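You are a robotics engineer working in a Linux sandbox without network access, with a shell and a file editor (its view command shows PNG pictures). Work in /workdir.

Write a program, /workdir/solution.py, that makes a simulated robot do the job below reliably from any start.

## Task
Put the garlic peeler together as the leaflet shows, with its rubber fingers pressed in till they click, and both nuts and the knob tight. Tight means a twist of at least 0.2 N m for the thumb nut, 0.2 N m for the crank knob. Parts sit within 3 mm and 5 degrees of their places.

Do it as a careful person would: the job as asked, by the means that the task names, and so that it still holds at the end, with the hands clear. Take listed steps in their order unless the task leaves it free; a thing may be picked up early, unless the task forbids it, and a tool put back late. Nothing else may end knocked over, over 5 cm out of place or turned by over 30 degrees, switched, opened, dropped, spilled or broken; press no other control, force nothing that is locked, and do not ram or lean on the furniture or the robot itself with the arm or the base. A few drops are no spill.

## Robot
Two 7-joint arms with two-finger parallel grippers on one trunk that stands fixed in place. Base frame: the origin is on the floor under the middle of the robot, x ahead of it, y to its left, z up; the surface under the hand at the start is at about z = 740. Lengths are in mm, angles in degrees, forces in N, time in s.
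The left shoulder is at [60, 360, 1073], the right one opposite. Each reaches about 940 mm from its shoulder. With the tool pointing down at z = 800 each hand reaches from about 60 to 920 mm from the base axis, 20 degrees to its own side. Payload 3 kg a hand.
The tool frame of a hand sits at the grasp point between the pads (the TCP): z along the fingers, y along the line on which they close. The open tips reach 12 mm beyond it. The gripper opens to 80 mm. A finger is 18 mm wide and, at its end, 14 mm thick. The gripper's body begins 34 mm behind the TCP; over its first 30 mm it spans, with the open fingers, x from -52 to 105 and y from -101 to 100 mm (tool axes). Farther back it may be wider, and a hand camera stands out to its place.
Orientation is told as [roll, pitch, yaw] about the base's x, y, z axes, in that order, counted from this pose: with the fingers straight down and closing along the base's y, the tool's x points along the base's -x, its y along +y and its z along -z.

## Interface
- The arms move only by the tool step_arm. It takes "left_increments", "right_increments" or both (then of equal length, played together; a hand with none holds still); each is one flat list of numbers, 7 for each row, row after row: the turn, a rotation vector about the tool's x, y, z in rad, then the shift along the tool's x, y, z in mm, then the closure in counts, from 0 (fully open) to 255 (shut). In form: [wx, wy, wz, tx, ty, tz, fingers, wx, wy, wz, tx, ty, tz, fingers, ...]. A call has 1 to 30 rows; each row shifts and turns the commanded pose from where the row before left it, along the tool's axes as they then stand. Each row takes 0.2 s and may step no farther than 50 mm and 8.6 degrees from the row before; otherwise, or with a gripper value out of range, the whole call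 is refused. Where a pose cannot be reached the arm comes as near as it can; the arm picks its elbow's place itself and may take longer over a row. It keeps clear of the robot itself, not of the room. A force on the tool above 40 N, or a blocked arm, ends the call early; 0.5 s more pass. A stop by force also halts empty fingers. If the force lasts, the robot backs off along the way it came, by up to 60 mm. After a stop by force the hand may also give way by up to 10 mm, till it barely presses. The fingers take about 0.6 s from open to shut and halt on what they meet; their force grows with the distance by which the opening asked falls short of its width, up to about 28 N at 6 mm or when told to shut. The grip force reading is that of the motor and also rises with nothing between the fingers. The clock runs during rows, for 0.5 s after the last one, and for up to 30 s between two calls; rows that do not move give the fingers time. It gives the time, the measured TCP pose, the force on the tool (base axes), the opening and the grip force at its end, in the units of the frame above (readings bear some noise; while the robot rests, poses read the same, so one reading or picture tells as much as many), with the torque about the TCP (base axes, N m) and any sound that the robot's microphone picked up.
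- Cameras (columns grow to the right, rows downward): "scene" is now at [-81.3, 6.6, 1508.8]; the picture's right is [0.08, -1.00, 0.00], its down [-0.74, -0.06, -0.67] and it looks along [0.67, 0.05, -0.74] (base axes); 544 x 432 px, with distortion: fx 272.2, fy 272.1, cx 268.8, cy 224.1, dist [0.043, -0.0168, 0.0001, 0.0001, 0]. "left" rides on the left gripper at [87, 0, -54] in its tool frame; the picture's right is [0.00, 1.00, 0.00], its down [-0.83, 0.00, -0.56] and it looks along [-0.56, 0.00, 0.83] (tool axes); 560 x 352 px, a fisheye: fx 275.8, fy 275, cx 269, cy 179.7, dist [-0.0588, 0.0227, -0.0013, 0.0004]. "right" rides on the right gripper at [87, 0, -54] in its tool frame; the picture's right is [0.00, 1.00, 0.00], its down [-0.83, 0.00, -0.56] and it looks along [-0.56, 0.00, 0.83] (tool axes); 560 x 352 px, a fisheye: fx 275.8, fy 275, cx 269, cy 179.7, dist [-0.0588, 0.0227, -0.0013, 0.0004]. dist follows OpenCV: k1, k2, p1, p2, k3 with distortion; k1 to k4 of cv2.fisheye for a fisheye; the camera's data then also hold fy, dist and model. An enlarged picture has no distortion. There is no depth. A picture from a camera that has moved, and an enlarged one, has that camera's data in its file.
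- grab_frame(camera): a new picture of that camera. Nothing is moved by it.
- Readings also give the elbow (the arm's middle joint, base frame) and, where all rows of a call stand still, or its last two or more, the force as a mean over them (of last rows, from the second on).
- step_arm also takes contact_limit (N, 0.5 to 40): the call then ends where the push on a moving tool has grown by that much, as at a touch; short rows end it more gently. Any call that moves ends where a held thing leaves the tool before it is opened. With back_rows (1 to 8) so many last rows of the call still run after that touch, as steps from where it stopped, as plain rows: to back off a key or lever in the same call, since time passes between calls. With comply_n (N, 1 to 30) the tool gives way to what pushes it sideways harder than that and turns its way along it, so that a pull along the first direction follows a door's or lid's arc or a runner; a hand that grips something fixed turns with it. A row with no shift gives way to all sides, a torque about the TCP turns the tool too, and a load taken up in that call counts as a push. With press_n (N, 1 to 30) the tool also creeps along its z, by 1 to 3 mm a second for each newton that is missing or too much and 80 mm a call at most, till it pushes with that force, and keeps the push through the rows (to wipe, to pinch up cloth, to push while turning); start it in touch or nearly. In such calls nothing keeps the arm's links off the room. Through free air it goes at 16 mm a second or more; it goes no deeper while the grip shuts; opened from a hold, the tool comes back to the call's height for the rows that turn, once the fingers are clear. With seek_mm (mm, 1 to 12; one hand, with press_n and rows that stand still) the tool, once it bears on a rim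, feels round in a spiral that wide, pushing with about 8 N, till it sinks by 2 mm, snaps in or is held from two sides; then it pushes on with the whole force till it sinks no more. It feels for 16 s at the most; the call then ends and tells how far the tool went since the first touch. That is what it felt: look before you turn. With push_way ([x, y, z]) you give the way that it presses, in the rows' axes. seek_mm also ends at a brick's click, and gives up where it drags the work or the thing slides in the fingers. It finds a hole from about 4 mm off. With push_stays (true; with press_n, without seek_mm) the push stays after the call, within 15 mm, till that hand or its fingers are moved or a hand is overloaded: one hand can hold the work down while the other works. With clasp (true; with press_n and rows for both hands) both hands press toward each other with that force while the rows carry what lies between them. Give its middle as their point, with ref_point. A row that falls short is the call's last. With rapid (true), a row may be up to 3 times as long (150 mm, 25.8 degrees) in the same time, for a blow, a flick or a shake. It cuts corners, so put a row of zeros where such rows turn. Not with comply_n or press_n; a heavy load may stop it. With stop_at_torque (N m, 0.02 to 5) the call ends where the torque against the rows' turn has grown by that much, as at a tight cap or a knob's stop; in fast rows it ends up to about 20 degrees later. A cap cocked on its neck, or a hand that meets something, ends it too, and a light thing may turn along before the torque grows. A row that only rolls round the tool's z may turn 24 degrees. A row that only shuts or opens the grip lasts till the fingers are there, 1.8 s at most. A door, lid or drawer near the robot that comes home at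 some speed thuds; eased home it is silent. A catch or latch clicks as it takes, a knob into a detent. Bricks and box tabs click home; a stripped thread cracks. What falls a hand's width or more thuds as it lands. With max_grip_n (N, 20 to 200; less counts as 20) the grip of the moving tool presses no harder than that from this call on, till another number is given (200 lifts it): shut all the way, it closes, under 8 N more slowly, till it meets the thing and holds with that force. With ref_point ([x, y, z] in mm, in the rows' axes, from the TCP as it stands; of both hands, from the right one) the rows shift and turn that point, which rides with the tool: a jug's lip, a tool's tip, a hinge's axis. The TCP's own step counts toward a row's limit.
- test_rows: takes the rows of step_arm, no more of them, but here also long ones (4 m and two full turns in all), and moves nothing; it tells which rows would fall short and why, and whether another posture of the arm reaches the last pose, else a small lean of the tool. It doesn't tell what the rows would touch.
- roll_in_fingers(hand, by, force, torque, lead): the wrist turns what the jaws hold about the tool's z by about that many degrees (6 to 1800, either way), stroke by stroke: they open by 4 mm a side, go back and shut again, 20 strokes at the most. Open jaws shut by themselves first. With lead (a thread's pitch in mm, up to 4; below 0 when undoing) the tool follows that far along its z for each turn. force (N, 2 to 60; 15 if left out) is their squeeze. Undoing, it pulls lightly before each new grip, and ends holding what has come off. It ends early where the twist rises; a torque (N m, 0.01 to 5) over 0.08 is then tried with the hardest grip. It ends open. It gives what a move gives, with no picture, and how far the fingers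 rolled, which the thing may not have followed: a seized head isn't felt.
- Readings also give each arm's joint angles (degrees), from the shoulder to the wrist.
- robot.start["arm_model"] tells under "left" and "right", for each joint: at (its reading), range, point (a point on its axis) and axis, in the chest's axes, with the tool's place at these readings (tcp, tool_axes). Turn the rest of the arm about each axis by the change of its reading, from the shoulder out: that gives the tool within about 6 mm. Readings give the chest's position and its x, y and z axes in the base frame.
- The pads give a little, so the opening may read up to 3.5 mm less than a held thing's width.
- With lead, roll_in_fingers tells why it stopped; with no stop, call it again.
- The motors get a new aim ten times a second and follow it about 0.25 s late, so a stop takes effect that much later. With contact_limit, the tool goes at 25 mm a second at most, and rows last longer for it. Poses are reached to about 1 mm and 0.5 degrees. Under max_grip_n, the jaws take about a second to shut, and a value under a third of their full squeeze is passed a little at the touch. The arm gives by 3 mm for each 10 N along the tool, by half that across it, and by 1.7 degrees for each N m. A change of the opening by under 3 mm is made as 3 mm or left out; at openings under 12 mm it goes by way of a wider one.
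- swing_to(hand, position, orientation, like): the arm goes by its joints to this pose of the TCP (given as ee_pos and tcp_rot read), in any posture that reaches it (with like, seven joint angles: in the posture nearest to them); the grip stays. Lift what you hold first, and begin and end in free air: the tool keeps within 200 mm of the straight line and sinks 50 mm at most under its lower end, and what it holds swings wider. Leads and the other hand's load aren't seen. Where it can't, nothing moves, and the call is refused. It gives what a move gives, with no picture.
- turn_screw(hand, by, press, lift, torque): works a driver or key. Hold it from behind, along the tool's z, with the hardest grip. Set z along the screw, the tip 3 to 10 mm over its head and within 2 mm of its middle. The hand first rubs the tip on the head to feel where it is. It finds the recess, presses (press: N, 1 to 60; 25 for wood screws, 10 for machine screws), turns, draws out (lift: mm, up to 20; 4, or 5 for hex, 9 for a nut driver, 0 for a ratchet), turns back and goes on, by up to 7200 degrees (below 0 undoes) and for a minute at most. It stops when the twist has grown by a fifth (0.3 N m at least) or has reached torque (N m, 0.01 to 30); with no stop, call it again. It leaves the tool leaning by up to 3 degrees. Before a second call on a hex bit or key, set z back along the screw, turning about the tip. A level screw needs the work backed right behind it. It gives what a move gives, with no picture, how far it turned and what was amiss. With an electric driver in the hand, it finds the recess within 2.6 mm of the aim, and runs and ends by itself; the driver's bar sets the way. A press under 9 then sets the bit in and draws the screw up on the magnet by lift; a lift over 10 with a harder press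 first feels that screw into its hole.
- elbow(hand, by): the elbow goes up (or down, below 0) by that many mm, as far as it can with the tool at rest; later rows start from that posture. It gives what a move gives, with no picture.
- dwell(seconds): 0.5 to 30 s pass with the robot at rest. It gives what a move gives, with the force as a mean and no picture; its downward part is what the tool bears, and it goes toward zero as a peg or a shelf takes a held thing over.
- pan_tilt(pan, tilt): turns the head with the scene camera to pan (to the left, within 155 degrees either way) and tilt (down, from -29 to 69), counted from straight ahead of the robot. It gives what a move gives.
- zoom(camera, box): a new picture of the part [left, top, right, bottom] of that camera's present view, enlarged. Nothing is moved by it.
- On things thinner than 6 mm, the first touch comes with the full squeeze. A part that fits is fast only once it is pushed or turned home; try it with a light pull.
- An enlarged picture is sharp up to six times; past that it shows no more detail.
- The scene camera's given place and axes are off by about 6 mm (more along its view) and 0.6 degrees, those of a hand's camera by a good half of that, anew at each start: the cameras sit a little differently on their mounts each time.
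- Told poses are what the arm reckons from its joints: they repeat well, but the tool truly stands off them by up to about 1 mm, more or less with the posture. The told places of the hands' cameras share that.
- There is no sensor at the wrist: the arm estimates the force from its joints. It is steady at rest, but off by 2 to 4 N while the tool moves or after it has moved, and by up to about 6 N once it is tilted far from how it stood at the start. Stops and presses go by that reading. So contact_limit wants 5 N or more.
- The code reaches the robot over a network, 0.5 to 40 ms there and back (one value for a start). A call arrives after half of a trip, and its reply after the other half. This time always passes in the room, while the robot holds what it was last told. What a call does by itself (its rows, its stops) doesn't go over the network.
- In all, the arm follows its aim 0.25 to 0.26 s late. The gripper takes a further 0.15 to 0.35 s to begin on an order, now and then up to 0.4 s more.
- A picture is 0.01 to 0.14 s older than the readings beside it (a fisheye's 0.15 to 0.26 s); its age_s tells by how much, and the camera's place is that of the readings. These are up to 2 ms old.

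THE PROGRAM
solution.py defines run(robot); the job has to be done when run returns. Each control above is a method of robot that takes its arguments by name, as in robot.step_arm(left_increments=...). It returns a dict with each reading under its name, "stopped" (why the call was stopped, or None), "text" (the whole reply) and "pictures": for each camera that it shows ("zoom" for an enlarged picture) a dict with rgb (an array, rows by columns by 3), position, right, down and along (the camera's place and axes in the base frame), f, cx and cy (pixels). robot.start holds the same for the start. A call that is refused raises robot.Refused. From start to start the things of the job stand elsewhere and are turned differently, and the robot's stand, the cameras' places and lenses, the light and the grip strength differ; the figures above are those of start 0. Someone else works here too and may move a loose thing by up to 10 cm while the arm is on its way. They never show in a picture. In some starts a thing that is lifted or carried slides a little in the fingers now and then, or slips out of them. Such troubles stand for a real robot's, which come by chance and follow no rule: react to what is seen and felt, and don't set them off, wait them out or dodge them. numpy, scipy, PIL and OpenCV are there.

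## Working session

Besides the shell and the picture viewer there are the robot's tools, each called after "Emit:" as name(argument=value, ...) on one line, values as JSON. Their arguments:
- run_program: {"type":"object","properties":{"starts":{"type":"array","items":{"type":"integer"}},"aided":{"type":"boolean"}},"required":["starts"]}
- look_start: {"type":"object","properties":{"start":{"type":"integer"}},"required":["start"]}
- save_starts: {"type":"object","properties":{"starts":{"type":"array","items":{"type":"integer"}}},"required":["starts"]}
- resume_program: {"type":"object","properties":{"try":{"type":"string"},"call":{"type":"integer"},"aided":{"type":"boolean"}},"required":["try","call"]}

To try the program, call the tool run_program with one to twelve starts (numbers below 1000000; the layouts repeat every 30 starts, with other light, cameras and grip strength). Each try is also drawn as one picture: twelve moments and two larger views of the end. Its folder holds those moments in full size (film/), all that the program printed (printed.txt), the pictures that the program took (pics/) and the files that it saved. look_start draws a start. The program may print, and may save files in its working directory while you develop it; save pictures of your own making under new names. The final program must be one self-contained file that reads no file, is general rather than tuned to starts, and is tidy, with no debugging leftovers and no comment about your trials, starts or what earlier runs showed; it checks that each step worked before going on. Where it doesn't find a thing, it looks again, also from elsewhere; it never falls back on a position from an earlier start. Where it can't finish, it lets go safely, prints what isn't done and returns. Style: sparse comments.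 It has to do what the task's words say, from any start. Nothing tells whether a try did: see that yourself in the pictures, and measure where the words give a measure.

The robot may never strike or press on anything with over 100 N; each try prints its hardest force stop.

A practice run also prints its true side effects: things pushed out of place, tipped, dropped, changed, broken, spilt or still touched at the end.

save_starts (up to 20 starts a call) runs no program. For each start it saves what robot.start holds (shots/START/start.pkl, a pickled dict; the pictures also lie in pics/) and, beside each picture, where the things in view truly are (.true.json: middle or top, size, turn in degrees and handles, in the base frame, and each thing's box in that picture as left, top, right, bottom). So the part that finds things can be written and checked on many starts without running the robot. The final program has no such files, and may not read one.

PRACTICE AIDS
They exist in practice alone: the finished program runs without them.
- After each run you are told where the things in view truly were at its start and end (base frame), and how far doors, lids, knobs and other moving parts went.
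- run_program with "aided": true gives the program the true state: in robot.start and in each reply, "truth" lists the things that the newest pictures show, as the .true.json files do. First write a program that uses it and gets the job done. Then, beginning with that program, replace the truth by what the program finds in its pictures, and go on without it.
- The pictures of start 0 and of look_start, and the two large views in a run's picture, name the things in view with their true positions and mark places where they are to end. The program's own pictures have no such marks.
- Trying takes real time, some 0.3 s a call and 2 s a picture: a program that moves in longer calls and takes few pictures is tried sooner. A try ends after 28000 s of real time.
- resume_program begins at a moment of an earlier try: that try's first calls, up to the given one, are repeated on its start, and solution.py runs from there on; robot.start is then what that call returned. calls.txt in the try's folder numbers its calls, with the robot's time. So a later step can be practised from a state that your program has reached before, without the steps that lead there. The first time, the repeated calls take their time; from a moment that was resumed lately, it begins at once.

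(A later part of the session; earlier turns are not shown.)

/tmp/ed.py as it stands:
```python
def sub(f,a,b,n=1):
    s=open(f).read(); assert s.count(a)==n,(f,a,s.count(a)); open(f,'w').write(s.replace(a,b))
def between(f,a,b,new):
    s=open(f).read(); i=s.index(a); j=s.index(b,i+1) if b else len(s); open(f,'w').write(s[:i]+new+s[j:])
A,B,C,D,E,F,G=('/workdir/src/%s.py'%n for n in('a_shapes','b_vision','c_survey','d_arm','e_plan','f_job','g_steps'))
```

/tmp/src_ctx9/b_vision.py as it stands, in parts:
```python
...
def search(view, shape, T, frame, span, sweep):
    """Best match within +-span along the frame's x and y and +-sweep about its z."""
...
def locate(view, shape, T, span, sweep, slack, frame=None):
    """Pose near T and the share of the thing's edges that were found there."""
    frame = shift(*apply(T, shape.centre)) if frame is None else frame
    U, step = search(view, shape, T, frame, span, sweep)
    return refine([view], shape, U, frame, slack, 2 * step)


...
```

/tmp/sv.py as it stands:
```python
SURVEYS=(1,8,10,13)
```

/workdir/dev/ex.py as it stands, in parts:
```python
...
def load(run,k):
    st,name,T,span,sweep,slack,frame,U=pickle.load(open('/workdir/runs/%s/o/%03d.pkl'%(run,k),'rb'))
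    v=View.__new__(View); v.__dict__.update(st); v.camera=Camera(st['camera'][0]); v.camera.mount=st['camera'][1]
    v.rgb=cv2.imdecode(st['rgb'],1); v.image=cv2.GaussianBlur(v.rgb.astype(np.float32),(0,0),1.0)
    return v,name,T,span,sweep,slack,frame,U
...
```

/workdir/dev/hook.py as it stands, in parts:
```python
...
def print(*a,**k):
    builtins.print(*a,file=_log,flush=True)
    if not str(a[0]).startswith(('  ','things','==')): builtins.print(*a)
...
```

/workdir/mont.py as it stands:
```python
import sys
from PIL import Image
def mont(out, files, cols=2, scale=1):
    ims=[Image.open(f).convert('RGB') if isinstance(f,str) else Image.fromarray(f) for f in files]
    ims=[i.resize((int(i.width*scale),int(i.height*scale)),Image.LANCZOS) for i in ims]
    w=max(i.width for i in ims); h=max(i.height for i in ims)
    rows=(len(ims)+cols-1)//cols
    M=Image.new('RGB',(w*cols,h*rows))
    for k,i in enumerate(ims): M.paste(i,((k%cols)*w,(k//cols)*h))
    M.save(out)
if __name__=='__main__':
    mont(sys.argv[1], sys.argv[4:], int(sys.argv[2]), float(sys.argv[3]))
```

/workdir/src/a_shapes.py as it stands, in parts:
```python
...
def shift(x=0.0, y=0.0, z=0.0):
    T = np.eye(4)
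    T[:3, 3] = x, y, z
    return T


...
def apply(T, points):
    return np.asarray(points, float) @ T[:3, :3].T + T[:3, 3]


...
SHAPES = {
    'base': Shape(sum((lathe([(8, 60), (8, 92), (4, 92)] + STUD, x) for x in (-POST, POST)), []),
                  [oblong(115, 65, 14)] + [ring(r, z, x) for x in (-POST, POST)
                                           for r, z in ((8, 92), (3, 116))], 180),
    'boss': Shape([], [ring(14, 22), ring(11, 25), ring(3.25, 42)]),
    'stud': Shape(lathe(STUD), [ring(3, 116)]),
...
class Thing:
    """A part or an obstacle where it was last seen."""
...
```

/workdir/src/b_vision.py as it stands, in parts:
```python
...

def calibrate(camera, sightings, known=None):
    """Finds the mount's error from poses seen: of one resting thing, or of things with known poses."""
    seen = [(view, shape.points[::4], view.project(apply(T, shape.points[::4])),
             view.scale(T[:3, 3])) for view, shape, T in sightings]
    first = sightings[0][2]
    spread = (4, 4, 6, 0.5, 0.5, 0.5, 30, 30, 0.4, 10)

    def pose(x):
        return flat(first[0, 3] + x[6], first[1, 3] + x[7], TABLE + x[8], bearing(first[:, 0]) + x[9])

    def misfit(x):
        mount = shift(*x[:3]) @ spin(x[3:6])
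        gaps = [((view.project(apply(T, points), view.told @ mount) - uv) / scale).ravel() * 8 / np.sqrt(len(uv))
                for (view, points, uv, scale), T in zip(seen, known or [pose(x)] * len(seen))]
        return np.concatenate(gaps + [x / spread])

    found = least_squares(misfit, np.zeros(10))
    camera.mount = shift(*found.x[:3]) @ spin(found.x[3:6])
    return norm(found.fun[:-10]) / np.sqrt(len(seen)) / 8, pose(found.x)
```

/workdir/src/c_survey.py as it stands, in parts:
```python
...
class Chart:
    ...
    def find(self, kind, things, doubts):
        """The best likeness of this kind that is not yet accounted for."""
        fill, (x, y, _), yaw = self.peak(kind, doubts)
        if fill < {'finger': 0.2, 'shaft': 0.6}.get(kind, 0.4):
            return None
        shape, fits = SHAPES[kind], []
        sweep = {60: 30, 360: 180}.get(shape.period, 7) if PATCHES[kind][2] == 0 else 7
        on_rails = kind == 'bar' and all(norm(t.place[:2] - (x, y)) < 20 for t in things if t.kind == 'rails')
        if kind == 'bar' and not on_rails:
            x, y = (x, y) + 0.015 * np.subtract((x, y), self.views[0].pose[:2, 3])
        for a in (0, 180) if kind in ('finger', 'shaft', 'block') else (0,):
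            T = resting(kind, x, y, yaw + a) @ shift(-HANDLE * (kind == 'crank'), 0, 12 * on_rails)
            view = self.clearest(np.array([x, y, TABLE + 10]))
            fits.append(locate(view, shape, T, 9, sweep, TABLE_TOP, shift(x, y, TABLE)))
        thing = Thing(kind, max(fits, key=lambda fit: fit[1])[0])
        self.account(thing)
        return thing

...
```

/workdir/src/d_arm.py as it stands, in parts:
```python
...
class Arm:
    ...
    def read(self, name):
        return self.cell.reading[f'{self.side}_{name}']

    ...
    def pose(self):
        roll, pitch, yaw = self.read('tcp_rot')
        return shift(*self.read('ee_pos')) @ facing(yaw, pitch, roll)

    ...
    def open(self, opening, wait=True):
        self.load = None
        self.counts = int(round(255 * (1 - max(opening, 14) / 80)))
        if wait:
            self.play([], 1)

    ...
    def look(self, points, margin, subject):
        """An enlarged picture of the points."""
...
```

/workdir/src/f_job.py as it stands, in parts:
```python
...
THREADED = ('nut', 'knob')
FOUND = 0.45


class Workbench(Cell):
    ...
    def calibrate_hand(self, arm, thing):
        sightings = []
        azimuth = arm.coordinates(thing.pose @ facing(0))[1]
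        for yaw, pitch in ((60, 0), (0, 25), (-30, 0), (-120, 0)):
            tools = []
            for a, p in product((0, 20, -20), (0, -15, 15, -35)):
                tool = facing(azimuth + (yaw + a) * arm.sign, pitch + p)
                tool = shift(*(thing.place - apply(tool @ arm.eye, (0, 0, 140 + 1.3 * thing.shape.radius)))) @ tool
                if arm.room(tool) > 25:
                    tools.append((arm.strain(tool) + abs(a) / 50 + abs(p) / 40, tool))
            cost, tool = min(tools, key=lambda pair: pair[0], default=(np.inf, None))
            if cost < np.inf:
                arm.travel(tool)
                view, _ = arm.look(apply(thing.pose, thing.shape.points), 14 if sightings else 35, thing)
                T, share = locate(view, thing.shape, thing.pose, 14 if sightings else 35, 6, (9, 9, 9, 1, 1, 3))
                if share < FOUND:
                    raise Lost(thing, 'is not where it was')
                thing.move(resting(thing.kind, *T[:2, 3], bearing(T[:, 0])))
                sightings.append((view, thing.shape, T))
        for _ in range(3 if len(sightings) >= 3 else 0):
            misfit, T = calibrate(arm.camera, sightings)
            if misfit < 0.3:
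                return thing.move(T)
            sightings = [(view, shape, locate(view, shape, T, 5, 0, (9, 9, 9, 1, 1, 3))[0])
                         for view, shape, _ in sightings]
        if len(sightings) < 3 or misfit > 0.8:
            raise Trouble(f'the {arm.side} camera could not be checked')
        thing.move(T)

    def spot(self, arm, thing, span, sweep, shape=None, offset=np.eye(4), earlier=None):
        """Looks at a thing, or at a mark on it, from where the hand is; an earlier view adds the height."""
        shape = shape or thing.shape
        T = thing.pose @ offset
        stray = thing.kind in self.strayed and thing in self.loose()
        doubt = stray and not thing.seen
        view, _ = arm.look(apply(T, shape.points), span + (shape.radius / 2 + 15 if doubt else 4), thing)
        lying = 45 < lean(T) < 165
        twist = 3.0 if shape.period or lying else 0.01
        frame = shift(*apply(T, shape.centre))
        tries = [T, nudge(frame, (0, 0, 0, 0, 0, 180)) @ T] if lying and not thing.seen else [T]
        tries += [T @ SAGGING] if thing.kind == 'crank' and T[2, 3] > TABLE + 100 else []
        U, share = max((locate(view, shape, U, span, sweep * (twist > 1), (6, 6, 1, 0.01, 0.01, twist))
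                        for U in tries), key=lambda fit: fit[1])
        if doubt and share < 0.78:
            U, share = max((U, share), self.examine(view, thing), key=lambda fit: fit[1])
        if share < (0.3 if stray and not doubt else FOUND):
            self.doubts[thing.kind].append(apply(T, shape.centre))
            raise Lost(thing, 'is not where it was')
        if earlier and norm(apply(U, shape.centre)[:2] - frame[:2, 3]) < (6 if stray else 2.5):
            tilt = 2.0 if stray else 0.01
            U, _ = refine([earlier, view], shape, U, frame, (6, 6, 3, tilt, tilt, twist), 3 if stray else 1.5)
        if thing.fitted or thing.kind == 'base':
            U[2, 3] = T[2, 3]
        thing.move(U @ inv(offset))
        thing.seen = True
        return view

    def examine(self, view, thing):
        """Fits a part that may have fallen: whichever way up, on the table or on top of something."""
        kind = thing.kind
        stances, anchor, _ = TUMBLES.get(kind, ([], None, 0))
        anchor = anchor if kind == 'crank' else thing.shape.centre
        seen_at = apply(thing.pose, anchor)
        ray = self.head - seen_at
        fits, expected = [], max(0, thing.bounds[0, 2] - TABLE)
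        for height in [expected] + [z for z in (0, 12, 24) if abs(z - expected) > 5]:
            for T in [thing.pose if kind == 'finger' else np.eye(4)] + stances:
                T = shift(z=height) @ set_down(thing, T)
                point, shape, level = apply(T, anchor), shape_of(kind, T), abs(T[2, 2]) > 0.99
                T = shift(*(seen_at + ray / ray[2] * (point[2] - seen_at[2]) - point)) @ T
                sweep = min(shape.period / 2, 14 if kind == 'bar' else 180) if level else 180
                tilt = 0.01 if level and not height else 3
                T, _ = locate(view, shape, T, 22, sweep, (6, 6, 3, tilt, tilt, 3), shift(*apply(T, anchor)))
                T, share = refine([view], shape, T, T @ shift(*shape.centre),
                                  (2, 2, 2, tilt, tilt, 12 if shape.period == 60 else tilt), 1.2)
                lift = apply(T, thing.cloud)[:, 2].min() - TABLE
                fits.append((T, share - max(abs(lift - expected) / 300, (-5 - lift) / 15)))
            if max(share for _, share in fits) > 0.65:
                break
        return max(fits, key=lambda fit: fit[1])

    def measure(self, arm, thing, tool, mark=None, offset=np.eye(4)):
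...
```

```bash
cd /workdir; cat dev/hook.py; cat dev/xlib.py; ls runs/034_start34 runs/034_start34/o | head -50; grep -v TRUTH runs/034_start34/log.txt | cut -c1-200 | head -60
```

```text
# ======== DEV HOOKS
import os, pickle, json, time, traceback
from scipy.spatial.transform import Rotation
np.set_printoptions(suppress=True, linewidth=160, precision=2)
class _D: n=0; k=0; t0=time.time(); job=None; truth=None; keys=0; known={}; sv=0
def _desc(T): return '%s yaw %.1f lean %.1f'%(T[:3,3].round(1),bearing(T[:,2] if 60<lean(T)<120 else T[:,0]),lean(T))
def _name(shape): return next((k for k,s in SHAPES.items() if s is shape),'?')
def _truth(tr):
    for t in (tr if isinstance(tr,list) else tr.get('things',[])):
        p=np.array(t.get('centre') or t.get('top') or (0,0,0),float); n=t.get('name'); old=_D.known.setdefault(n,[])
        held=[a.load for a in _D.job.arms if a.load] if _D.job else []
        if not any(norm(p-q)<3 for q in old) and not any(norm(h.place-p)<70 for h in held):
            if _D.n>12: print('  TRUTH',{k:v for k,v in t.items() if k not in('box','handles','size')})
            old.append(p)
class _Robot:
    def __init__(s,r): s.r=r; s.start=r.start; s.Refused=r.Refused; _D.truth=r.start.get('truth')
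    def __getattr__(s,name):
        def f(**a):
            out=getattr(s.r,name)(**a); _D.n+=1
            if out.get('truth'): _truth(out['truth'])
            if name=='roll_in_fingers' and not _D.keys: _D.keys=1; print('  keys',[k for k in out if 'left' not in k and 'right' not in k])
            if name in('zoom','grab_frame'): return out
            h=a.get('hand') or ('left' if 'left_increments' in a else 'right')
            extra=[l for l in out['text'].split('\n') if not l.startswith(('t:','left','right','chest','head pan','stops so far'))]
            opts={k:v for k,v in a.items() if 'increments' not in k}
            if VERBOSE or extra or out['stopped'] or (opts and name!='pan_tilt'):
                if 'stop_at_torque' in a: extra.append('M%s'%out[h+'_moment'])
                e=(np.array(out[h+'_ee_pos'])-_D.job.arms[h=='right'].aim[:3,3]).round(1).tolist() if _D.job else ''
                print(('  #%d t%.0f %s %s %s p%s e%s F%s w%.1f %s %s'%(_D.n,out['t'],name.replace('step_arm',''),h[0],opts or '',out[h+'_ee_pos'],e,np.round(out[h+'_force']).astype(int).tolist(),out[h+'_grip_width'],np.round(out[h+'_joint angles']).astype(int).tolist() if VERBOSE and len(a.get(h+'_increments',''))>70 and not opts or name in('elbow','swing_to','roll_in_fingers') else '',' | '.join(extra))).replace(', ',' '))
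            return out
        return f
def _save(view,shape,T,T0,label):
    im=np.clip(view.rgb*1.3,0,255).astype(np.uint8)
    for u in view.outline(shape,T,200)[1]: cv2.circle(im,(int(u[0]*8),int(u[1]*8)),8,(0,255,255),-1,cv2.LINE_AA,3)
    cv2.putText(im,label,(4,16),0,.55,(255,255,255),2); cv2.putText(im,label,(4,16),0,.55,(0,0,0),1)
    os.makedirs('o',exist_ok=True); cv2.imwrite('o/%03d.jpg'%_D.k,im[...,::-1])
_locate=locate
def locate(view,shape,T,span,sweep,slack,frame=None):
    U,share=_locate(view,shape,T,span,sweep,slack,frame)
    if view.camera.name!='scene':
        _D.k+=1; F=shift(*apply(T,shape.centre)) if frame is None else frame
        d=inv(F)@U@inv(T)@F; who=traceback.extract_stack()[-2].name.strip('<>')
        if who=='genexpr': who='spot'
        _save(view,shape,U,T,'%d %s %s %s %.2f'%(_D.k,view.camera.name,who,_name(shape),share))
        st=dict(view.__dict__); st.pop('image'); st['camera']=(view.camera.name,view.camera.mount); st['rgb']=cv2.imencode('.png',view.rgb)[1]
        pickle.dump((st,_name(shape),T,span,sweep,slack,frame,U),open('o/%03d.pkl'%_D.k,'wb'))
        print('  [%d] %s %s %s share %.2f d%s r%s -> %s'%(_D.k,view.camera.name[0],who,_name(shape),share,d[:3,3].round(1),Rotation.from_matrix(d[:3,:3]).as_rotvec(degrees=True).round(1),_desc(U)))
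    return U,share
_refine=refine
def refine(views,shape,T,frame,slack,reach):
    U,share=_refine(views,shape,T,frame,slack,reach)
    if len(views)>1: print('      both %.2f d%s -> %s'%(share,(inv(frame)@U@inv(T)@frame)[:3,3].round(1),_desc(U)))
    return U,share
_calibrate=calibrate
def calibrate(camera,sightings,known=None):
    r=_calibrate(camera,sightings,known); m=camera.mount
    print('  calib',camera.name,'misfit %.2f'%r[0],m[:3,3],Rotation.from_matrix(m[:3,:3]).as_rotvec(degrees=True),_desc(r[1])); return r
def _dump(job,step):
    th=job.things
    st=dict(step=step,call=_D.n,things=[(t.kind,t.pose.tolist(),t.fitted,[th.index(r) for r in t.riders if r in th]) for t in th],seen=[t.seen for t in th],scene=job.scene.mount.tolist(),
        arms=[(a.camera.mount.tolist(),a.eye.tolist(),a.counts,a.parked,a.home.tolist()) for a in job.arms],table=cv2.convexHull(cv2.findNonZero(job.top.table)).tolist(),
        start={k:job.robot.start[k] for k in('arm_model','chest position')},lens=[{k:np.array(v).tolist() for k,v in a.lens.items() if k!='rgb'} for a in job.arms])
    json.dump(st,open('state%02d.json'%step,'w'))
def _load(robot,st):
    robot.start=dict(robot.start); robot.start.update(st['start'])
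    robot.start['pictures']={s:dict(l,rgb=np.zeros((352,560,3),np.uint8)) for s,l in zip(('left','right'),st['lens'])}; robot.start['pictures']['scene']=dict(position=[-81,7,1509])
    job=Assembly(robot); _D.n=st['call']
    job.things=[Thing(k,np.array(p)) for k,p,f,r in st['things']]
    for t,(k,p,f,r) in zip(job.things,st['things']): t.fitted=f; t.riders=[job.things[i] for i in r]
    for t,v in zip(job.things,st.get('seen',[])): t.seen=v
    job.scene.mount=np.array(st['scene'])
    for a,(m,e,c,p,h) in zip(job.arms,st['arms']): a.camera.mount=np.array(m); a.eyes=[np.array(e)]*20; a.counts=c; a.parked=p; a.home=np.array(h)
    job.top=Chart.__new__(Chart); job.top.table=np.zeros(Chart.SIZE[::-1],np.uint8); cv2.fillConvexPoly(job.top.table,np.array(st['table'],np.int32),1)
    return job
import builtins
_log=open('log.txt','w')
def print(*a,**k):
    builtins.print(*a,file=_log,flush=True)
    if not str(a[0]).startswith(('  ','things','==')): builtins.print(*a)
def _wrap(cls,name,say):
    f=getattr(cls,name)
    def g(self,*a,**k):
        r=f(self,*a,**k); m=say(self,r,*a)
        if m: print('  >',m)
        return r
    setattr(cls,name,g)
def _left(arm,goal): return 'left %s tilt %.1f F%s'%(((arm.pose@arm.hold)[:3,3]-goal[:3,3]).round(1),lean(arm.pose@arm.hold@inv(goal)),arm.read('force'))
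_wrap(Workbench,'lower',lambda s,r,arm,goal,c:'lower '+_left(arm,goal))
_wrap(Assembly,'press_home',lambda s,r,arm:'pressed snap %s z %.1f F%s'%(s.snapped,arm.load.place[2]-TABLE-SEATS[arm.load.kind].height,arm.read('force')))
_wrap(Assembly,'tighten',lambda s,r,*a:'tighten %s'%r)
_wrap(Workbench,'grasp',lambda s,r,arm,th,grip,rise:'grasp %s %s w%.1f/%.1f cost %.1f gap %.1f'%(th.kind,th.origin[:3,3].round(),arm.width,grip.width,grip.cost,s.clearance(th.origin@grip.tool,grip.width+PLAY,[th])))
_wrap(Workbench,'put_down',lambda s,r,arm,goal:'put down at %s'%goal[:3,3].round())
_wrap(Workbench,'look_around',lambda s,r:'things %s missing %s'%([(t.kind,t.place.round().astype(int).tolist()[:2]) for t in s.things if not t.fitted],s.missing()))
_sv=Workbench.scene_views
def _scene_views(self):
    vs=_sv(self); _D.sv+=1
    pickle.dump(dict(views=[dict(rgb=cv2.imencode('.png',v.rgb)[1],told=v.told,f=v.f,centre=v.centre) for v in vs],mount=self.scene.mount,things=[(t.kind,t.pose,t.fitted) for t in self.things]),open('survey%02d.pkl'%_D.sv,'wb'))
    return vs
Workbench.scene_views=_scene_views
def _traced(f):
    def g(*a):
        try: return f(*a)
        except Exception as e:
            print('  !!',repr(e),' < '.join('%s:%d'%(x.name,x.lineno) for x in traceback.extract_tb(e.__traceback__)[:0:-1])); raise
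    return g
def run(robot):
    robot=_Robot(robot)
    try:
        if STATE: job=_D.job=_load(robot,STATE)
        else:
            job=_D.job=Assembly(robot); job.persist(_traced(job.get_bearings))
        for i in range(STATE['step'] if STATE else 0,LAST):
            _dump(job,i); _D.step=i; print('== step',i,STEPS[i],'call',_D.n,'t %.0f'%job.reading['t'],'real %.0f'%(time.time()-_D.t0))
            if i in globals().get('SURVEYS',()): job.scene_views()
            job.persist(_traced(job.fit),STEPS[i])
        _dump(job,LAST); job.free_hands(); print('all done, real %.0f'%(time.time()-_D.t0))
    except Exception:
        print('step',getattr(_D,'step',-1),traceback.format_exc()[-500:])

_travel=Arm.travel
def _trav(self,goal):
    try: _travel(self,goal)
    except Trouble as e:
        print('  travel failed: goal',self.coordinates(goal).round(),'at',self.coordinates(self.pose).round(),'joints',self.read('joint angles'),'strain %.2f'%self.strain(goal)); raise
Arm.travel=_trav
import numpy as np, pickle, time, cv2
from scipy.spatial.transform import Rotation as Rot
D0=np.diag([-1.,1,-1])
def rz(a): return Rot.from_euler('z',a,degrees=True).as_matrix()
def ry(a): return Rot.from_euler('y',a,degrees=True).as_matrix()
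def rx(a): return Rot.from_euler('x',a,degrees=True).as_matrix()
def R_of(rpy): return Rot.from_euler('xyz',rpy,degrees=True).as_matrix()@D0
def ori(yaw,tilt=0): return rz(yaw)@ry(tilt)@D0
class X:
    def __init__(s,robot):
        s.r=robot; s.last=robot.start; s.g={h:int(np.clip(255*(1-robot.start[h+'_grip_width']/80),0,255)) for h in('left','right')}; s.pics=[]
    def pose(s,h): return np.array(s.last[h+'_ee_pos'],float),R_of(s.last[h+'_tcp_rot'])
    def rows(s,h,p,R,step=40,g=None):
        p0,R0=s.pose(h); p=np.array(p,float)
        rv=Rot.from_matrix(R0.T@R).as_rotvec()
        n=int(max(1,np.ceil(np.linalg.norm(p-p0)/step),np.ceil(np.linalg.norm(rv)/0.14)))
        out=[];Rk=R0
        for k in range(n):
            out+=list(rv/n)+list(Rk.T@(p-p0)/n)+[s.g[h] if g is None else g]
            Rk=Rk@Rot.from_rotvec(rv/n).as_matrix()
        return [float(v) for v in out]
    def step(s,h,rows,**k):
        t=time.time()
        s.last=s.r.step_arm(**{h+'_increments':rows},**k); s.dt=time.time()-t
        return s.last
    def go(s,h,p,R,step=40,g=None,**k):
        if g is not None: s.g[h]=g
        r=s.rows(h,p,R,step)+[0,0,0,0,0,0,s.g[h]]*3
        for i in range(0,len(r),210): s.step(h,r[i:i+210],**k)
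        p1,R1=s.pose(h)
        print(h,'go',np.round(p,1),'err',np.round(p1-p,1),np.round(np.degrees(Rot.from_matrix(R1@R.T).as_rotvec()),1),'F',s.last[h+'_force'],s.last['stopped'],'dt %.1f'%s.dt,'t',s.last['t'])
        return s.last
    def snap(s,h,box=None,tag=''):
        t=time.time()
        r=s.r.grab_frame(camera=h) if box is None else s.r.zoom(camera=h,box=[float(b) for b in box])
        p=dict(r['pictures'][h if box is None else 'zoom']); p['tag']=tag;p['cam']=h
        if h!='scene': p['pose']=s.pose(h)
        p['truth']=r.get('truth')
        s.pics.append(p); return p
    def save(s,n='pics.pkl'): pickle.dump(s.pics,open(n,'wb'))
CP=np.array([87.,0,-54]); 
CA=np.array([[0,1,0],[-0.8264,0,-0.5631],[-0.5631,0,0.8264]]).T
def fish(v):
    r=np.hypot(v[0],v[1])+1e-9; t=np.arctan2(r,v[2]); d=t*(1-0.0588*t*t+0.0227*t**4-0.0013*t**6)
    return np.array([269+275.8*d*v[0]/r,179.7+275*d*v[1]/r])
def look(x,h,pt,rad,tag=''):
    p,R=x.pose(h); v=(R@CA).T@(np.array(pt)-p-R@CP)
    c=fish(v); r=276*rad/np.linalg.norm(v)
    b=[max(0,c[0]-r),max(0,c[1]-r),min(560,c[0]+r),min(352,c[1]+r)]
    return x.snap(h,b,tag)
def view(x,h,pt,d,yaw,tilt=0):
    R=ori(yaw,tilt); p=np.array(pt)-d*(R@CA[:,2])-R@CP
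    p0,R0=x.pose(h)
    x.go(h,p,R)
runs/034_start34:
calls.txt
film
film.png
log.txt
o
pics
printed.txt
solution.py
survey01.pkl
survey02.pkl
survey03.pkl
survey04.pkl
survey05.pkl
survey06.pkl
survey07.pkl
survey08.pkl
survey09.pkl
survey10.pkl
survey11.pkl
survey12.pkl
survey13.pkl
survey14.pkl
survey15.pkl

runs/034_start34/o:
001.jpg
001.pkl
002.jpg
002.pkl
003.jpg
003.pkl
004.jpg
004.pkl
005.jpg
005.pkl
006.jpg
006.pkl
007.jpg
007.pkl
008.jpg
008.pkl
009.jpg
009.pkl
010.jpg
010.pkl
011.jpg
011.pkl
012.jpg
012.pkl
  #4 t11 dwell r {'seconds': 0.5} p[249.5 -699.7 1100.7] e[-0.5 0.3 0.7] F[0 2 1] w80.0  
  [1] l calibrate_hand rotor share 0.98 d[-2.2  5.7 -9.3] r[-0.3  0.1  0.3] -> [488.1 283.  730.7] yaw -27.8 lean 0.4
  [2] l calibrate_hand rotor share 0.96 d[ -2.7  -3.8 -10.6] r[0.1 0.4 0. ] -> [485.3 279.3 729.4] yaw -27.7 lean 0.4
  [3] l calibrate_hand rotor share 0.42 d[ 0.7 -1.1 -5.8] r[ 0.8  0.8 -0.2] -> [485.7 278.6 734.2] yaw -27.9 lean 1.1
  !! Lost('the rotor is not where it was') calibrate_hand:1305 < get_bearings:1278
Trouble: the rotor is not where it was
  #20 t36 dwell r {'seconds': 0.5} p[249.4 -699.7 1100.7] e[-0.6 0.3 0.7] F[-1 1 1] w80.0  
  > things [('leaflet', [858, -50]), ('base', [705, 47]), ('bar', [584, 50]), ('rails', [584, 50]), ('block', [495, -186]), ('shaft', [495, -248]), ('rotor', [490, 277]), ('pan', [693, 317]), ('drum',
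  #29 t46 dwell r {'seconds': 0.5} p[249.4 -699.7 1100.7] e[-0.6 0.3 0.7] F[0 1 1] w80.0  
  [4] l calibrate_hand rotor share 0.97 d[-2.1  5.7 -9.5] r[-0.4  0.1  0.3] -> [488.2 283.  730.5] yaw -27.8 lean 0.4
  [5] l calibrate_hand rotor share 0.96 d[ -3.   -3.6 -10.5] r[0.1 0.4 0. ] -> [485.1 279.4 729.5] yaw -27.8 lean 0.4
  [6] l calibrate_hand rotor share 0.39 d[ 0.3  1.4 -5.1] r[-0.5  0.4 -0.2] -> [485.2 280.6 734.9] yaw -27.9 lean 0.7
  !! Lost('the rotor is not where it was') calibrate_hand:1305 < get_bearings:1278
Trouble: the rotor is not where it was
  #43 t66 elbow l {'hand': 'left' 'by': 400} p[455.7 304.7 870.9] e[-0.1 -0.0 0.3] F[1 -1 0] w80.0 [-30 -2 38 156 3 26 -35] 
  #46 t71 dwell r {'seconds': 0.5} p[249.5 -699.7 1100.7] e[-0.5 0.3 0.7] F[0 0 1] w80.0  
  > things [('leaflet', [858, -50]), ('base', [705, 47]), ('bar', [584, 50]), ('rails', [584, 50]), ('block', [495, -186]), ('shaft', [495, -248]), ('rotor', [490, 277]), ('pan', [693, 317]), ('drum',
  #55 t82 dwell r {'seconds': 0.5} p[249.5 -699.7 1100.7] e[-0.5 0.3 0.7] F[0 0 1] w80.0  
  [7] l calibrate_hand rotor share 1.00 d[-2.3  5.7 -9.3] r[-0.3  0.1  0.3] -> [488.  283.1 730.7] yaw -27.8 lean 0.4
  #65 t96 elbow l {'hand': 'left' 'by': 400} p[463.5 247.9 870.1] e[-1.6 -0.3 -0.4] F[0 -1 2] w80.0 [-44 3 59 153 -5 26 68] 
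  [8] l calibrate_hand rotor share 0.98 d[ -2.7  -3.9 -10.7] r[0.1 0.3 0. ] -> [485.2 279.3 729.3] yaw -27.7 lean 0.3
  #68 t101 elbow l {'hand': 'left' 'by': 400} p[508.0 279.1 873.7] e[0.3 -0.2 -1.0] F[-1 1 0] w80.0 [-9 17 20 127 -6 62 4] 
  [9] l calibrate_hand rotor share 0.36 d[-0.6  1.4 -4.2] r[0.3 0.5 1.3] -> [484.3 280.8 735.8] yaw -26.4 lean 0.6
  !! Lost('the rotor is not where it was') calibrate_hand:1305 < get_bearings:1278
Trouble: the rotor is not where it was
  #73 t110 dwell r {'seconds': 0.5} p[249.5 -699.7 1100.7] e[-0.5 0.3 0.7] F[-1 1 1] w80.0  
  > things [('leaflet', [858, -50]), ('base', [705, 47]), ('bar', [584, 50]), ('rails', [584, 50]), ('block', [495, -186]), ('shaft', [495, -248]), ('rotor', [490, 277]), ('pan', [693, 317]), ('drum',
  #82 t120 dwell r {'seconds': 0.5} p[249.5 -699.7 1100.7] e[-0.5 0.3 0.7] F[-1 1 1] w80.0  
  [10] l calibrate_hand rotor share 0.98 d[-2.2  5.9 -9.3] r[-0.3  0.1  0.3] -> [488.1 283.3 730.7] yaw -27.8 lean 0.3
  #92 t133 elbow l {'hand': 'left' 'by': 400} p[466.4 249.2 870.1] e[1.4 1.0 -0.4] F[0 0 1] w80.0 [-21 2 36 153 -3 25 66] 
  [11] l calibrate_hand rotor share 0.98 d[ -2.7  -3.8 -10.5] r[0.1 0.3 0. ] -> [485.3 279.5 729.5] yaw -27.8 lean 0.4
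  #95 t137 elbow l {'hand': 'left' 'by': 400} p[508.0 279.3 875.0] e[0.1 -0.2 0.3] F[0 -1 3] w80.0 [-12 17 23 127 -7 63 5] 
  [12] l calibrate_hand rotor share 0.40 d[-0.3 -0.2 -3.9] r[ 1.1  0.8 -0.4] -> [484.6 279.8 736.1] yaw -28.1 lean 1.4
  !! Lost('the rotor is not where it was') calibrate_hand:1305 < get_bearings:1278
Trouble: the rotor is not where it was
  #100 t145 dwell r {'seconds': 0.5} p[249.5 -699.7 1100.7] e[-0.5 0.3 0.7] F[0 1 1] w80.0  
  > things [('leaflet', [858, -50]), ('base', [705, 47]), ('bar', [584, 50]), ('rails', [584, 50]), ('block', [495, -186]), ('shaft', [495, -248]), ('rotor', [490, 278]), ('pan', [693, 317]), ('drum',
  #109 t155 dwell r {'seconds': 0.5} p[249.5 -699.7 1100.7] e[-0.5 0.3 0.7] F[0 1 1] w80.0  
  [13] l calibrate_hand rotor share 0.97 d[-1.9  5.7 -9.1] r[-0.4  0.1  0.3] -> [488.5 283.  730.8] yaw -27.8 lean 0.4
  #119 t169 elbow l {'hand': 'left' 'by': 400} p[465.8 248.7 870.0] e[0.7 0.6 -0.5] F[0 1 1] w80.0 [-26 2 41 153 -3 26 67] 
  [14] l calibrate_hand rotor share 0.97 d[ -2.8  -3.7 -10.5] r[0.1 0.4 0. ] -> [485.5 279.4 729.5] yaw -27.8 lean 0.4
  #122 t173 elbow l {'hand': 'left' 'by': 400} p[508.7 280.2 874.7] e[0.6 1.0 0.0] F[-1 0 0] w80.0 [-25 19 36 127 -12 63 9] 
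  [15] l calibrate_hand rotor share 0.41 d[-0.4  1.  -5. ] r[-0.4  0.5  1.4] -> [484.9 280.3 735. ] yaw -26.3 lean 0.6
  !! Lost('the rotor is not where it was') calibrate_hand:1305 < get_bearings:1278
Trouble: the rotor is not where it was
  #125 t177 elbow l {'hand': 'left' 'by': 400} p[456.0 304.5 870.8] e[-0.1 -0.2 0.3] F[-2 -1 2] w80.0 [-32 -2 41 156 3 25 -35] 
  #128 t182 dwell r {'seconds': 0.5} p[249.5 -699.7 1100.7] e[-0.5 0.3 0.7] F[2 3 0] w80.0  
  > things [('leaflet', [858, -50]), ('base', [705, 47]), ('bar', [584, 50]), ('rails', [584, 50]), ('block', [495, -186]), ('shaft', [495, -248]), ('rotor', [490, 278]), ('pan', [693, 317]), ('drum',
  #137 t192 dwell r {'seconds': 0.5} p[249.5 -699.7 1100.7] e[-0.5 0.3 0.7] F[2 3 0] w80.0  
  [16] l calibrate_hand rotor share 0.98 d[-2.3  5.9 -9.2] r[-0.3  0.1  0.3] -> [488.1 283.2 730.7] yaw -27.8 lean 0.4
  #147 t206 elbow l {'hand': 'left' 'by': 400} p[465.0 248.5 870.1] e[-0.0 0.3 -0.4] F[-1 0 1] w80.0 [-46 3 60 153 -6 26 69] 
  [17] l calibrate_hand rotor share 0.98 d[ -2.5  -3.7 -10.5] r[0.1 0.3 0. ] -> [485.4 279.6 729.5] yaw -27.8 lean 0.3
  #150 t210 elbow l {'hand': 'left' 'by': 400} p[507.8 279.4 874.8] e[0.1 -0.0 0.2] F[0 -1 0] w80.0 [-13 17 24 127 -8 63 6] 
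  [18] l calibrate_hand rotor share 0.37 d[-0.3  1.3 -4.7] r[-0.   0.3 -0.9] -> [484.9 280.8 735.3] yaw -28.7 lean 0.3
  !! Lost('the rotor is not where it was') calibrate_hand:1305 < get_bearings:1278
Trouble: the rotor is not where it was
  #155 t219 dwell r {'seconds': 0.5} p[249.5 -699.7 1100.7] e[-0.5 0.3 0.7] F[1 0 0] w80.0  
  > things [('leaflet', [858, -50]), ('base', [705, 47]), ('bar', [584, 50]), ('rails', [584, 50]), ('block', [495, -186]), ('shaft', [495, -248]), ('rotor', [490, 278]), ('pan', [693, 317]), ('drum',
  #164 t229 dwell r {'seconds': 0.5} p[249.5 -699.7 1100.7] e[-0.5 0.3 0.7] F[1 0 0] w80.0  
  [19] l calibrate_hand rotor share 0.95 d[-2.   5.8 -9.3] r[-0.3  0.1  0.3] -> [488.3 283.2 730.7] yaw -27.8 lean 0.4
```

```bash
cd /workdir; cat dev/ex.py; cat dev/sv.py; grep -h "calibrate_hand" runs/03*/log.txt | awk '{print $6}' | sort | uniq -c | head -30; grep -h "calib " runs/03*/log.txt | cut -c1-110 | head -80
```

```text
import sys,pickle,time,glob,re; sys.path[:0]=['/workdir']
from mont import mont
exec(''.join(open(f).read() for f in sorted(glob.glob('/workdir/src/[a-f]_*.py'))))
np.set_printoptions(suppress=True,linewidth=150,precision=1)
def load(run,k):
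    st,name,T,span,sweep,slack,frame,U=pickle.load(open('/workdir/runs/%s/o/%03d.pkl'%(run,k),'rb'))
    v=View.__new__(View); v.__dict__.update(st); v.camera=Camera(st['camera'][0]); v.camera.mount=st['camera'][1]
    v.rgb=cv2.imdecode(st['rgb'],1); v.image=cv2.GaussianBlur(v.rgb.astype(np.float32),(0,0),1.0)
    return v,name,T,span,sweep,slack,frame,U
def draw(v,shape,T,label,crop=True):
    im=np.clip(v.rgb*1.5,0,255).astype(np.uint8).copy()
    for u in v.outline(shape,T,200)[1]: cv2.circle(im,(int(u[0]*8),int(u[1]*8)),7,(0,255,255),-1,cv2.LINE_AA,3)
    if crop:
        c=v.project(apply(T,shape.centre)[None])[0]; h=v.scale(apply(T,shape.centre))*shape.radius*1.35
        im=cv2.warpAffine(im,np.array([[125/h,0,125-125/h*c[0]],[0,125/h,125-125/h*c[1]]]),(250,250))
    cv2.putText(im,label,(3,14),0,.45,(255,255,255),1); return im
def groups(run):
    L=[re.match(r'  \[(\d+)\] . (\w+) (\w+) share ([\d.]+)',l) for l in open('/workdir/runs/%s/log.txt'%run)]; L=[m.groups() for m in L if m]
    out=[]
    for i,(k,who,kind,sh) in enumerate(L):
        if who=='examine' and L[i-1][1]!='examine':
            j=i
            while j<len(L) and L[j][1]=='examine': j+=1
            out.append((int(L[i-1][0]),kind,max(float(x[3]) for x in L[i:j])))
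    return out
if __name__=='__main__':
    ims=[]; W=Workbench.__new__(Workbench); W.head=np.array([-81,7,1509.]); W.things=[]
    for run in sys.argv[2:]:
        for k,kind,old in groups(run):
            if kind not in sys.argv[1].split(','): continue
            v,name,T,*_=load(run,k); th=Thing(kind,T); t=time.time()
            U,share=W.examine(v,th); th.pose=U
            print(run[-7:],k,kind,'old %.2f new %.2f lean %.0f low %.1f  %.1fs'%(old,share,lean(U),th.bounds[0,2]+1,time.time()-t),flush=True)
            if share<float(sys.argv[0] and __import__("os").environ.get("BELOW",2)): ims.append(draw(v,th.shape,U,'%s:%d %.2f l%.0f'%(run[9:],k,share,lean(U))))
    mont('/workdir/v/a.png',ims,6)
import sys; _a=sys.argv; sys.argv=['x']; __name__='m'; exec(open('/workdir/dev/ex.py').read()); sys.argv=_a
def survey(run,k):
    d=pickle.load(open('/workdir/runs/%s/survey%02d.pkl'%(run,k),'rb')); cam=Camera('scene'); cam.mount=d['mount']; vs=[]
    for x in d['views']:
        r,dn,al,p=x['told'][:3].T
        vs.append(View(dict(rgb=cv2.imdecode(x['rgb'],1),position=p,right=r,down=dn,along=al,f=x['f'],cx=x['centre'][0],cy=x['centre'][1]),cam))
    return vs,d['things']
def bench(vs,things=(),strayed=()):
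    W=Workbench.__new__(Workbench); W.head=np.array([-81,7,1509.]); W.things=[]; W.strayed=set(strayed); W.doubts=defaultdict(list)
    for k,p,f in things:
        if f: t=Thing(k,p); t.fitted=True; W.things.append(t)
    W.take_stock(vs); return W
def crop(v,p,r=70,n=300):
    c=v.project(np.array([p]))[0]; h=v.scale(np.array(p))*r; s=n/2/h
    return np.array([[s,0,n/2-s*c[0]],[0,s,n/2-s*c[1]]])
      1 0.30
      1 0.36
      1 0.37
      1 0.38
      1 0.39
      1 0.40
      1 0.41
      1 0.42
      1 0.47
      2 0.75
      1 0.77
      1 0.81
      2 0.85
      1 0.86
      7 0.88
      3 0.89
      3 0.90
      1 0.91
      7 0.92
      2 0.93
      6 0.94
      9 0.95
     14 0.96
     15 0.97
     27 0.98
     44 0.99
     54 1.00
      8 where
  calib left misfit 0.12 [1.53 0.84 2.46] [-0.1   0.16  0.03] [354.6 173.2 739.8] yaw 0.7 lean 0.0
  calib right misfit 0.12 [0.73 2.14 0.66] [-0.05  0.   -0.04] [ 389.7 -235.6  739.6] yaw -89.8 lean 0.0
  calib scene misfit 0.59 [ 6.38 -8.18 -5.05] [-0.34 -0.35  0.02] [352.1 172.7 740. ] yaw 0.6 lean 0.0
  calib left misfit 0.19 [0.56 0.53 1.93] [-0.13 -0.2   0.68] [525.7 171.  739.4] yaw -27.7 lean 0.0
  calib right misfit 0.10 [ 2.74 -1.26  0.12] [ 0.12  0.07 -0.12] [ 522.6 -320.7  739.7] yaw -88.0 lean 0.0
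  calib scene misfit 1.32 [ 6.57 -6.87  4.49] [ 0.32 -0.11 -0.24] [510.  174.9 740. ] yaw -27.4 lean 0.0
  calib left misfit 0.13 [ 4.38  4.07 -0.02] [-0.65  0.08 -0.44] [494.7 259.6 739.4] yaw 30.2 lean 0.0
  calib right misfit 0.19 [ 1.47 -1.77  6.13] [-0.04 -0.16 -0.45] [ 484.7 -157.5  740.1] yaw -91.6 lean 0.0
  calib scene misfit 0.17 [ 0.38 -0.86  3.43] [ 0.23 -0.18 -0.33] [490.  256.8 740. ] yaw 29.6 lean 0.0
  calib left misfit 0.18 [-0.89  0.02  1.24] [-0.09  0.14 -0.49] [484.2 279.9 739.4] yaw -27.5 lean 0.0
  calib right misfit 0.14 [ 1.47 -2.23 -2.81] [ 0.29  0.04 -0.42] [ 489.  -184.8  739.7] yaw -89.6 lean 0.0
  calib scene misfit 0.58 [6.59 8.11 2.14] [0.3  0.38 0.07] [485.9 294.4 740. ] yaw -27.7 lean 0.0
  calib left misfit 0.15 [ 1.03  1.83 -4.66] [-0.11 -0.06 -0.29] [385.8 311.1 739.5] yaw -28.1 lean 0.0
  calib right misfit 0.53 [-4.67 -1.15 -4.88] [0.02 0.51 0.4 ] [ 390.2 -137.1  738.6] yaw -90.1 lean 0.0
  calib right misfit 0.12 [-2.71 -0.6  -7.2 ] [ 0.01  0.23 -0.17] [ 390.  -136.1  739.8] yaw -89.5 lean 0.0
  calib scene misfit 1.03 [-2.28 -5.98 -6.23] [-0.    0.3   0.17] [378.3 309.2 740. ] yaw -28.1 lean 0.0
  calib left misfit 0.04 [-0.05  0.74 -1.91] [-0.25 -0.18  0.09] [379.  345.4 739.9] yaw 10.9 lean 0.0
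  calib right misfit 0.17 [ 2.85 -1.74 -1.22] [ 0.04  0.02 -0.42] [ 390.3 -135.2  739.6] yaw -89.2 lean 0.0
  calib scene misfit 0.41 [ 8.09  6.56 -1.38] [0.25 0.49 0.23] [379.3 361.7 740. ] yaw 11.2 lean 0.0
  calib left misfit 0.11 [-0.29 -0.88 -4.63] [-0.16  0.43  0.07] [506.9 308.  739.3] yaw -23.1 lean 0.0
  calib right misfit 0.05 [-0.6   0.19 -1.64] [-0.04  0.15 -0.06] [ 494.3 -125.8  740. ] yaw -89.4 lean 0.0
  calib scene misfit 0.22 [ 5.51 10.54 -6.06] [ 0.04  0.39 -0.07] [518.7 321.8 740. ] yaw -23.1 lean 0.0
  calib left misfit 0.08 [-0.04 -1.89 -1.97] [0.23 0.07 0.18] [448.3 405.6 739.7] yaw -20.4 lean 0.0
  calib right misfit 0.07 [-1.49 -1.98  1.78] [-0.    0.04  0.03] [400.2 -75.5 739.9] yaw -86.5 lean 0.0
  calib scene misfit 0.58 [-7.25 11.7   1.98] [ 0.65  0.23 -0.26] [450.9 405.  740. ] yaw -20.7 lean 0.0
  calib left misfit 0.23 [-3.63  1.1  -1.73] [0.09 0.29 0.23] [476.6 366.6 739.9] yaw 1.9 lean 0.0
  calib right misfit 0.14 [-0.31  0.18 -1.01] [ 0.13 -0.34  0.19] [439.2 -85.3 740. ] yaw -90.2 lean 0.0
  calib scene misfit 0.54 [-0.2  13.12 -0.63] [ 0.38  0.29 -0.07] [485.  374.4 740. ] yaw 1.9 lean 0.0
  calib left misfit 0.14 [-0.33  0.07 -4.1 ] [-0.17  0.09  0.01] [444.1 137.2 739.9] yaw -3.6 lean 0.0
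  calib right misfit 0.59 [ 2.12 -0.56 -2.73] [ 0.27  0.23 -0.19] [ 441.2 -336.5  738.9] yaw -89.8 lean 0.0
  calib right misfit 0.14 [ 2.75 -1.65 -4.37] [-0.01  0.22 -0.16] [ 441.2 -335.7  739.9] yaw -89.8 lean 0.0
  calib scene misfit 0.49 [-4.91  9.85  2.64] [0.43 0.47 0.35] [446.5 140.1 740. ] yaw -2.8 lean 0.0
  calib left misfit 0.14 [-0.08  1.6  -0.05] [0.19 0.49 0.01] [383.9 274.2 739.5] yaw 12.1 lean 0.0
  calib right misfit 0.09 [ 1.05 -2.94  3.79] [ 0.29 -0.05 -0.07] [ 379.  -175.1  739.9] yaw -89.5 lean 0.0
  calib scene misfit 0.55 [ 0.66 -0.17  3.39] [-0.03  0.4   0.31] [381.  281.1 740. ] yaw 12.3 lean 0.0
  calib left misfit 0.10 [-1.5  -0.21  2.63] [ 0.04 -0.03 -0.19] [368.6 378.8 739.9] yaw -9.7 lean 0.0
  calib right misfit 0.07 [2.31 3.46 5.18] [ 0.09 -0.15  0.02] [390.6 -85.5 739.9] yaw -90.1 lean 0.0
  calib scene misfit 1.64 [21.7 13.3  8.9] [ 0.32 -0.83 -0.35] [378.5 394.3 740. ] yaw -9.7 lean 0.0
  calib left misfit 0.11 [-0.41 -0.92 -4.74] [-0.2   0.46  0.01] [506.9 308.  739.5] yaw -23.0 lean 0.0
  calib right misfit 0.06 [-0.68  0.29 -1.69] [-0.03  0.17 -0.07] [ 494.3 -125.9  740. ] yaw -89.4 lean 0.0
  calib scene misfit 0.24 [ 5.67 10.92 -6.2 ] [ 0.06  0.38 -0.04] [518.7 321.7 740. ] yaw -23.1 lean 0.0
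  calib left misfit 0.14 [-0.18 -1.99 -1.54] [0.24 0.08 0.18] [448.4 405.5 739.2] yaw -20.4 lean 0.0
  calib right misfit 0.10 [-1.19 -2.11  1.88] [ 0.02 -0.03 -0.01] [400.2 -75.6 739.7] yaw -86.5 lean 0.0
  calib scene misfit 0.67 [-10.07  15.85   1.49] [ 0.91  0.4  -0.3 ] [450.8 405.1 740. ] yaw -20.7 lean 0.0
  calib left misfit 0.08 [ 2.77 -3.06 -5.85] [-0.03  0.27 -0.14] [472.5 274.5 739.8] yaw 16.7 lean 0.0
  calib right misfit 0.13 [0.5  0.02 1.42] [-0.02 -0.06 -0.39] [ 489.7 -184.7  739.4] yaw -89.7 lean 0.0
  calib scene misfit 0.64 [5.15 3.97 4.35] [ 0.47  0.53 -0.58] [469.9 290.  740. ] yaw 15.8 lean 0.0
  calib left misfit 0.11 [-1.25  1.2  -6.18] [0.14 0.02 0.41] [495.1 259.2 739.4] yaw 30.0 lean 0.0
  calib right misfit 0.09 [-4.28  1.07  2.57] [ 0.06 -0.14  0.39] [ 484.9 -158.   739.6] yaw -91.9 lean 0.0
  calib scene misfit 0.31 [-7.2   9.34 -0.52] [ 0.38 -0.09  0.26] [497.7 250.7 740. ] yaw 30.2 lean 0.0
  calib left misfit 0.08 [-0.34 -0.55  8.21] [0.13 0.25 0.  ] [403.4 390.4 739.9] yaw -21.2 lean 0.0
  calib right misfit 0.15 [-2.07  1.08 -0.2 ] [-0.12 -0.24  0.13] [390.9 -83.8 740.4] yaw -90.1 lean 0.0
  calib scene misfit 0.75 [-8.28 -5.79 -4.72] [-0.08  0.41 -0.04] [399.4 386.1 740. ] yaw -21.1 lean 0.0
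  calib left misfit 0.08 [-4.4  -1.17  0.73] [0.09 0.05 0.06] [488.5 340.  739.7] yaw 22.7 lean 0.0
  calib right misfit 0.19 [2.8  0.62 0.54] [ 0.13 -0.43  0.2 ] [ 490.5 -134.3  739.8] yaw -90.2 lean 0.0
  calib scene misfit 0.66 [ 1.12  7.52 -4.2 ] [-0.3  -0.16 -0.09] [505.3 341.2 740. ] yaw 22.9 lean 0.0
  calib left misfit 0.15 [-0.98  0.37 -3.06] [-0.06 -0.03  0.09] [504.3 268.2 739.2] yaw -11.3 lean 0.0
  calib right misfit 0.17 [0.44 1.04 0.29] [-0.01 -0.29  0.1 ] [ 491.  -185.9  739.2] yaw -90.1 lean 0.0
  calib scene misfit 0.47 [ 4.9   2.58 -3.87] [-0.1  -0.56 -0.68] [513.1 264.1 740. ] yaw -11.8 lean 0.0
  calib left misfit 0.31 [ 2.13  4.74 -3.92] [-0.32  0.22 -0.11] [441.7 225.8 739.6] yaw 8.6 lean 0.0
  calib left misfit 0.10 [ 1.93  5.08 -4.88] [-0.23  0.25 -0.12] [441.6 225.7 739.7] yaw 8.7 lean 0.0
  calib right misfit 0.47 [-1.71  2.98 -2.7 ] [ 0.27 -0.31  0.08] [ 475.9 -261.7  739.8] yaw -76.7 lean 0.0
  calib right misfit 0.06 [-1.66  1.21 -3.59] [-0.11 -0.19 -0.09] [ 475.6 -261.   740.1] yaw -76.5 lean 0.0
  calib scene misfit 0.52 [-0.75  8.31  3.67] [ 0.48 -0.06 -0.36] [443.7 225.3 740. ] yaw 8.2 lean 0.0
  calib left misfit 0.11 [-4.62 -0.96 -3.57] [-0.16  0.03  0.  ] [474.1 346.8 739.3] yaw 12.5 lean 0.0
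  calib right misfit 0.08 [1.26 0.95 3.28] [-0.12 -0.22 -0.04] [ 497.1 -128.3  740.3] yaw -87.6 lean 0.0
  calib scene misfit 0.35 [ 5.72 -1.06  1.72] [0.09 0.51 0.48] [465.7 359.8 740. ] yaw 12.9 lean 0.0
```

```bash
cd /workdir; cp -r src /tmp/src_ctx10; cat > /tmp/p1.py <<'EOF'
exec(open('/tmp/ed.py').read())
sub(B,'''def calibrate(camera, sightings, known=None):''','''def best_of(fits, enough=1.0):
    """The fit with the largest share; one that is good enough ends the search."""
    best = (None, -np.inf)
    for fit in fits:
        best = fit if fit[1] > best[1] else best
        if best[1] >= enough:
            break
    return best


def calibrate(camera, sightings, known=None):''')
sub(F,'''                view, _ = arm.look(apply(thing.pose, thing.shape.points), 14 if sightings else 35, thing)
                T, share = locate(view, thing.shape, thing.pose, 14 if sightings else 35, 6, (9, 9, 9, 1, 1, 3))
''','''                span = 18 if sightings else 40
                view, _ = arm.look(apply(thing.pose, thing.shape.points), span, thing)
                guesses = [shift(*depth * view.pose[:3, 2]) @ thing.pose for depth in (0, 7, -7, 14, -14)]
                T, share = best_of((locate(view, thing.shape, T, span, 6, ADRIFT) for T in guesses), 0.9)
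''')
sub(F,'''            sightings = [(view, shape, locate(view, shape, T, 5, 0, (9, 9, 9, 1, 1, 3))[0])
                         for view, shape, _ in sightings]
''','''            sightings = [(view, shape, locate(view, shape, T, 5, 0, ADRIFT)[0]) for view, shape, _ in sightings]
''')
sub(F,'''FOUND = 0.45
''','''FOUND = 0.45
ADRIFT = (9, 9, 9, 1, 1, 3)
''')
sub(F,'''        U, share = max((locate(view, shape, U, span, sweep * (twist > 1), (6, 6, 1, 0.01, 0.01, twist))
                        for U in tries), key=lambda fit: fit[1])
        if doubt and share < 0.78:
            U, share = max((U, share), self.examine(view, thing), key=lambda fit: fit[1])
''','''        U, share = best_of(locate(view, shape, U, span, sweep * (twist > 1), (6, 6, 1, 0.01, 0.01, twist))
                           for U in tries)
        if doubt and share < 0.78:
            U, share = best_of([(U, share), self.examine(view, thing)])
''')
sub(F,'''            if max(share for _, share in fits) > 0.65:
                break
        return max(fits, key=lambda fit: fit[1])
''','''            if best_of(fits)[1] > 0.65:
                break
        return best_of(fits)
''')
sub(C,'''Thing(kind, max(fits, key=lambda fit: fit[1])[0])''','''Thing(kind, best_of(fits)[0])''')
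EOF
python /tmp/p1.py; cat > /tmp/t1.py <<'EOF'
import sys; sys.argv=['x']; __name__='m'; exec(open('/workdir/dev/ex.py').read())
for k in (1,2,3,6,9):
    v,name,T,span,sweep,slack,frame,U=load('034_start34',k)
    for d in (0,7,-7,14,-14):
        t=time.time(); V,s=locate(v,SHAPES[name],shift(*d*v.pose[:3,2])@T,18 if k>1 else 40,6,ADRIFT); print(k,d,'%.2f'%s,V[:3,3],'%.1fs'%(time.time()-t))
EOF
timeout 200 python /tmp/t1.py
```

```text
1 0 0.98 [488.1 283.  730.7] 0.1s
1 7 0.98 [488.1 283.1 730.7] 0.1s
1 -7 0.26 [478.4 271.5 743.2] 0.1s
1 14 0.98 [488.1 283.1 730.7] 0.1s
1 -14 0.27 [477.2 268.3 747. ] 0.1s
2 0 0.96 [485.3 279.3 729.4] 0.1s
2 7 0.96 [485.3 279.3 729.4] 0.1s
2 -7 0.21 [482.7 284.2 743.1] 0.1s
2 14 0.96 [485.3 279.3 729.4] 0.1s
2 -14 0.15 [480.7 285.4 747.6] 0.1s
3 0 0.42 [485.7 278.6 734.2] 0.1s
3 7 0.93 [487.9 276.6 730.8] 0.1s
3 -7 0.20 [483.4 287.5 744.4] 0.1s
3 14 0.94 [487.9 276.6 730.8] 0.1s
3 -14 0.15 [483.5 288.6 749.9] 0.1s
6 0 0.39 [485.2 280.6 734.9] 0.1s
6 7 0.95 [488.  276.8 730.9] 0.1s
6 -7 0.20 [483.6 286.7 742.5] 0.1s
6 14 0.94 [488.  276.8 730.9] 0.1s
6 -14 0.15 [483.8 288.7 751.2] 0.1s
9 0 0.36 [484.3 280.8 735.8] 0.1s
9 7 0.92 [487.8 276.7 730.6] 0.1s
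9 -7 0.21 [483.2 287.9 744.4] 0.1s
9 14 0.92 [487.8 276.7 730.6] 0.1s
9 -14 0.16 [482.9 289.5 749.9] 0.1s
```

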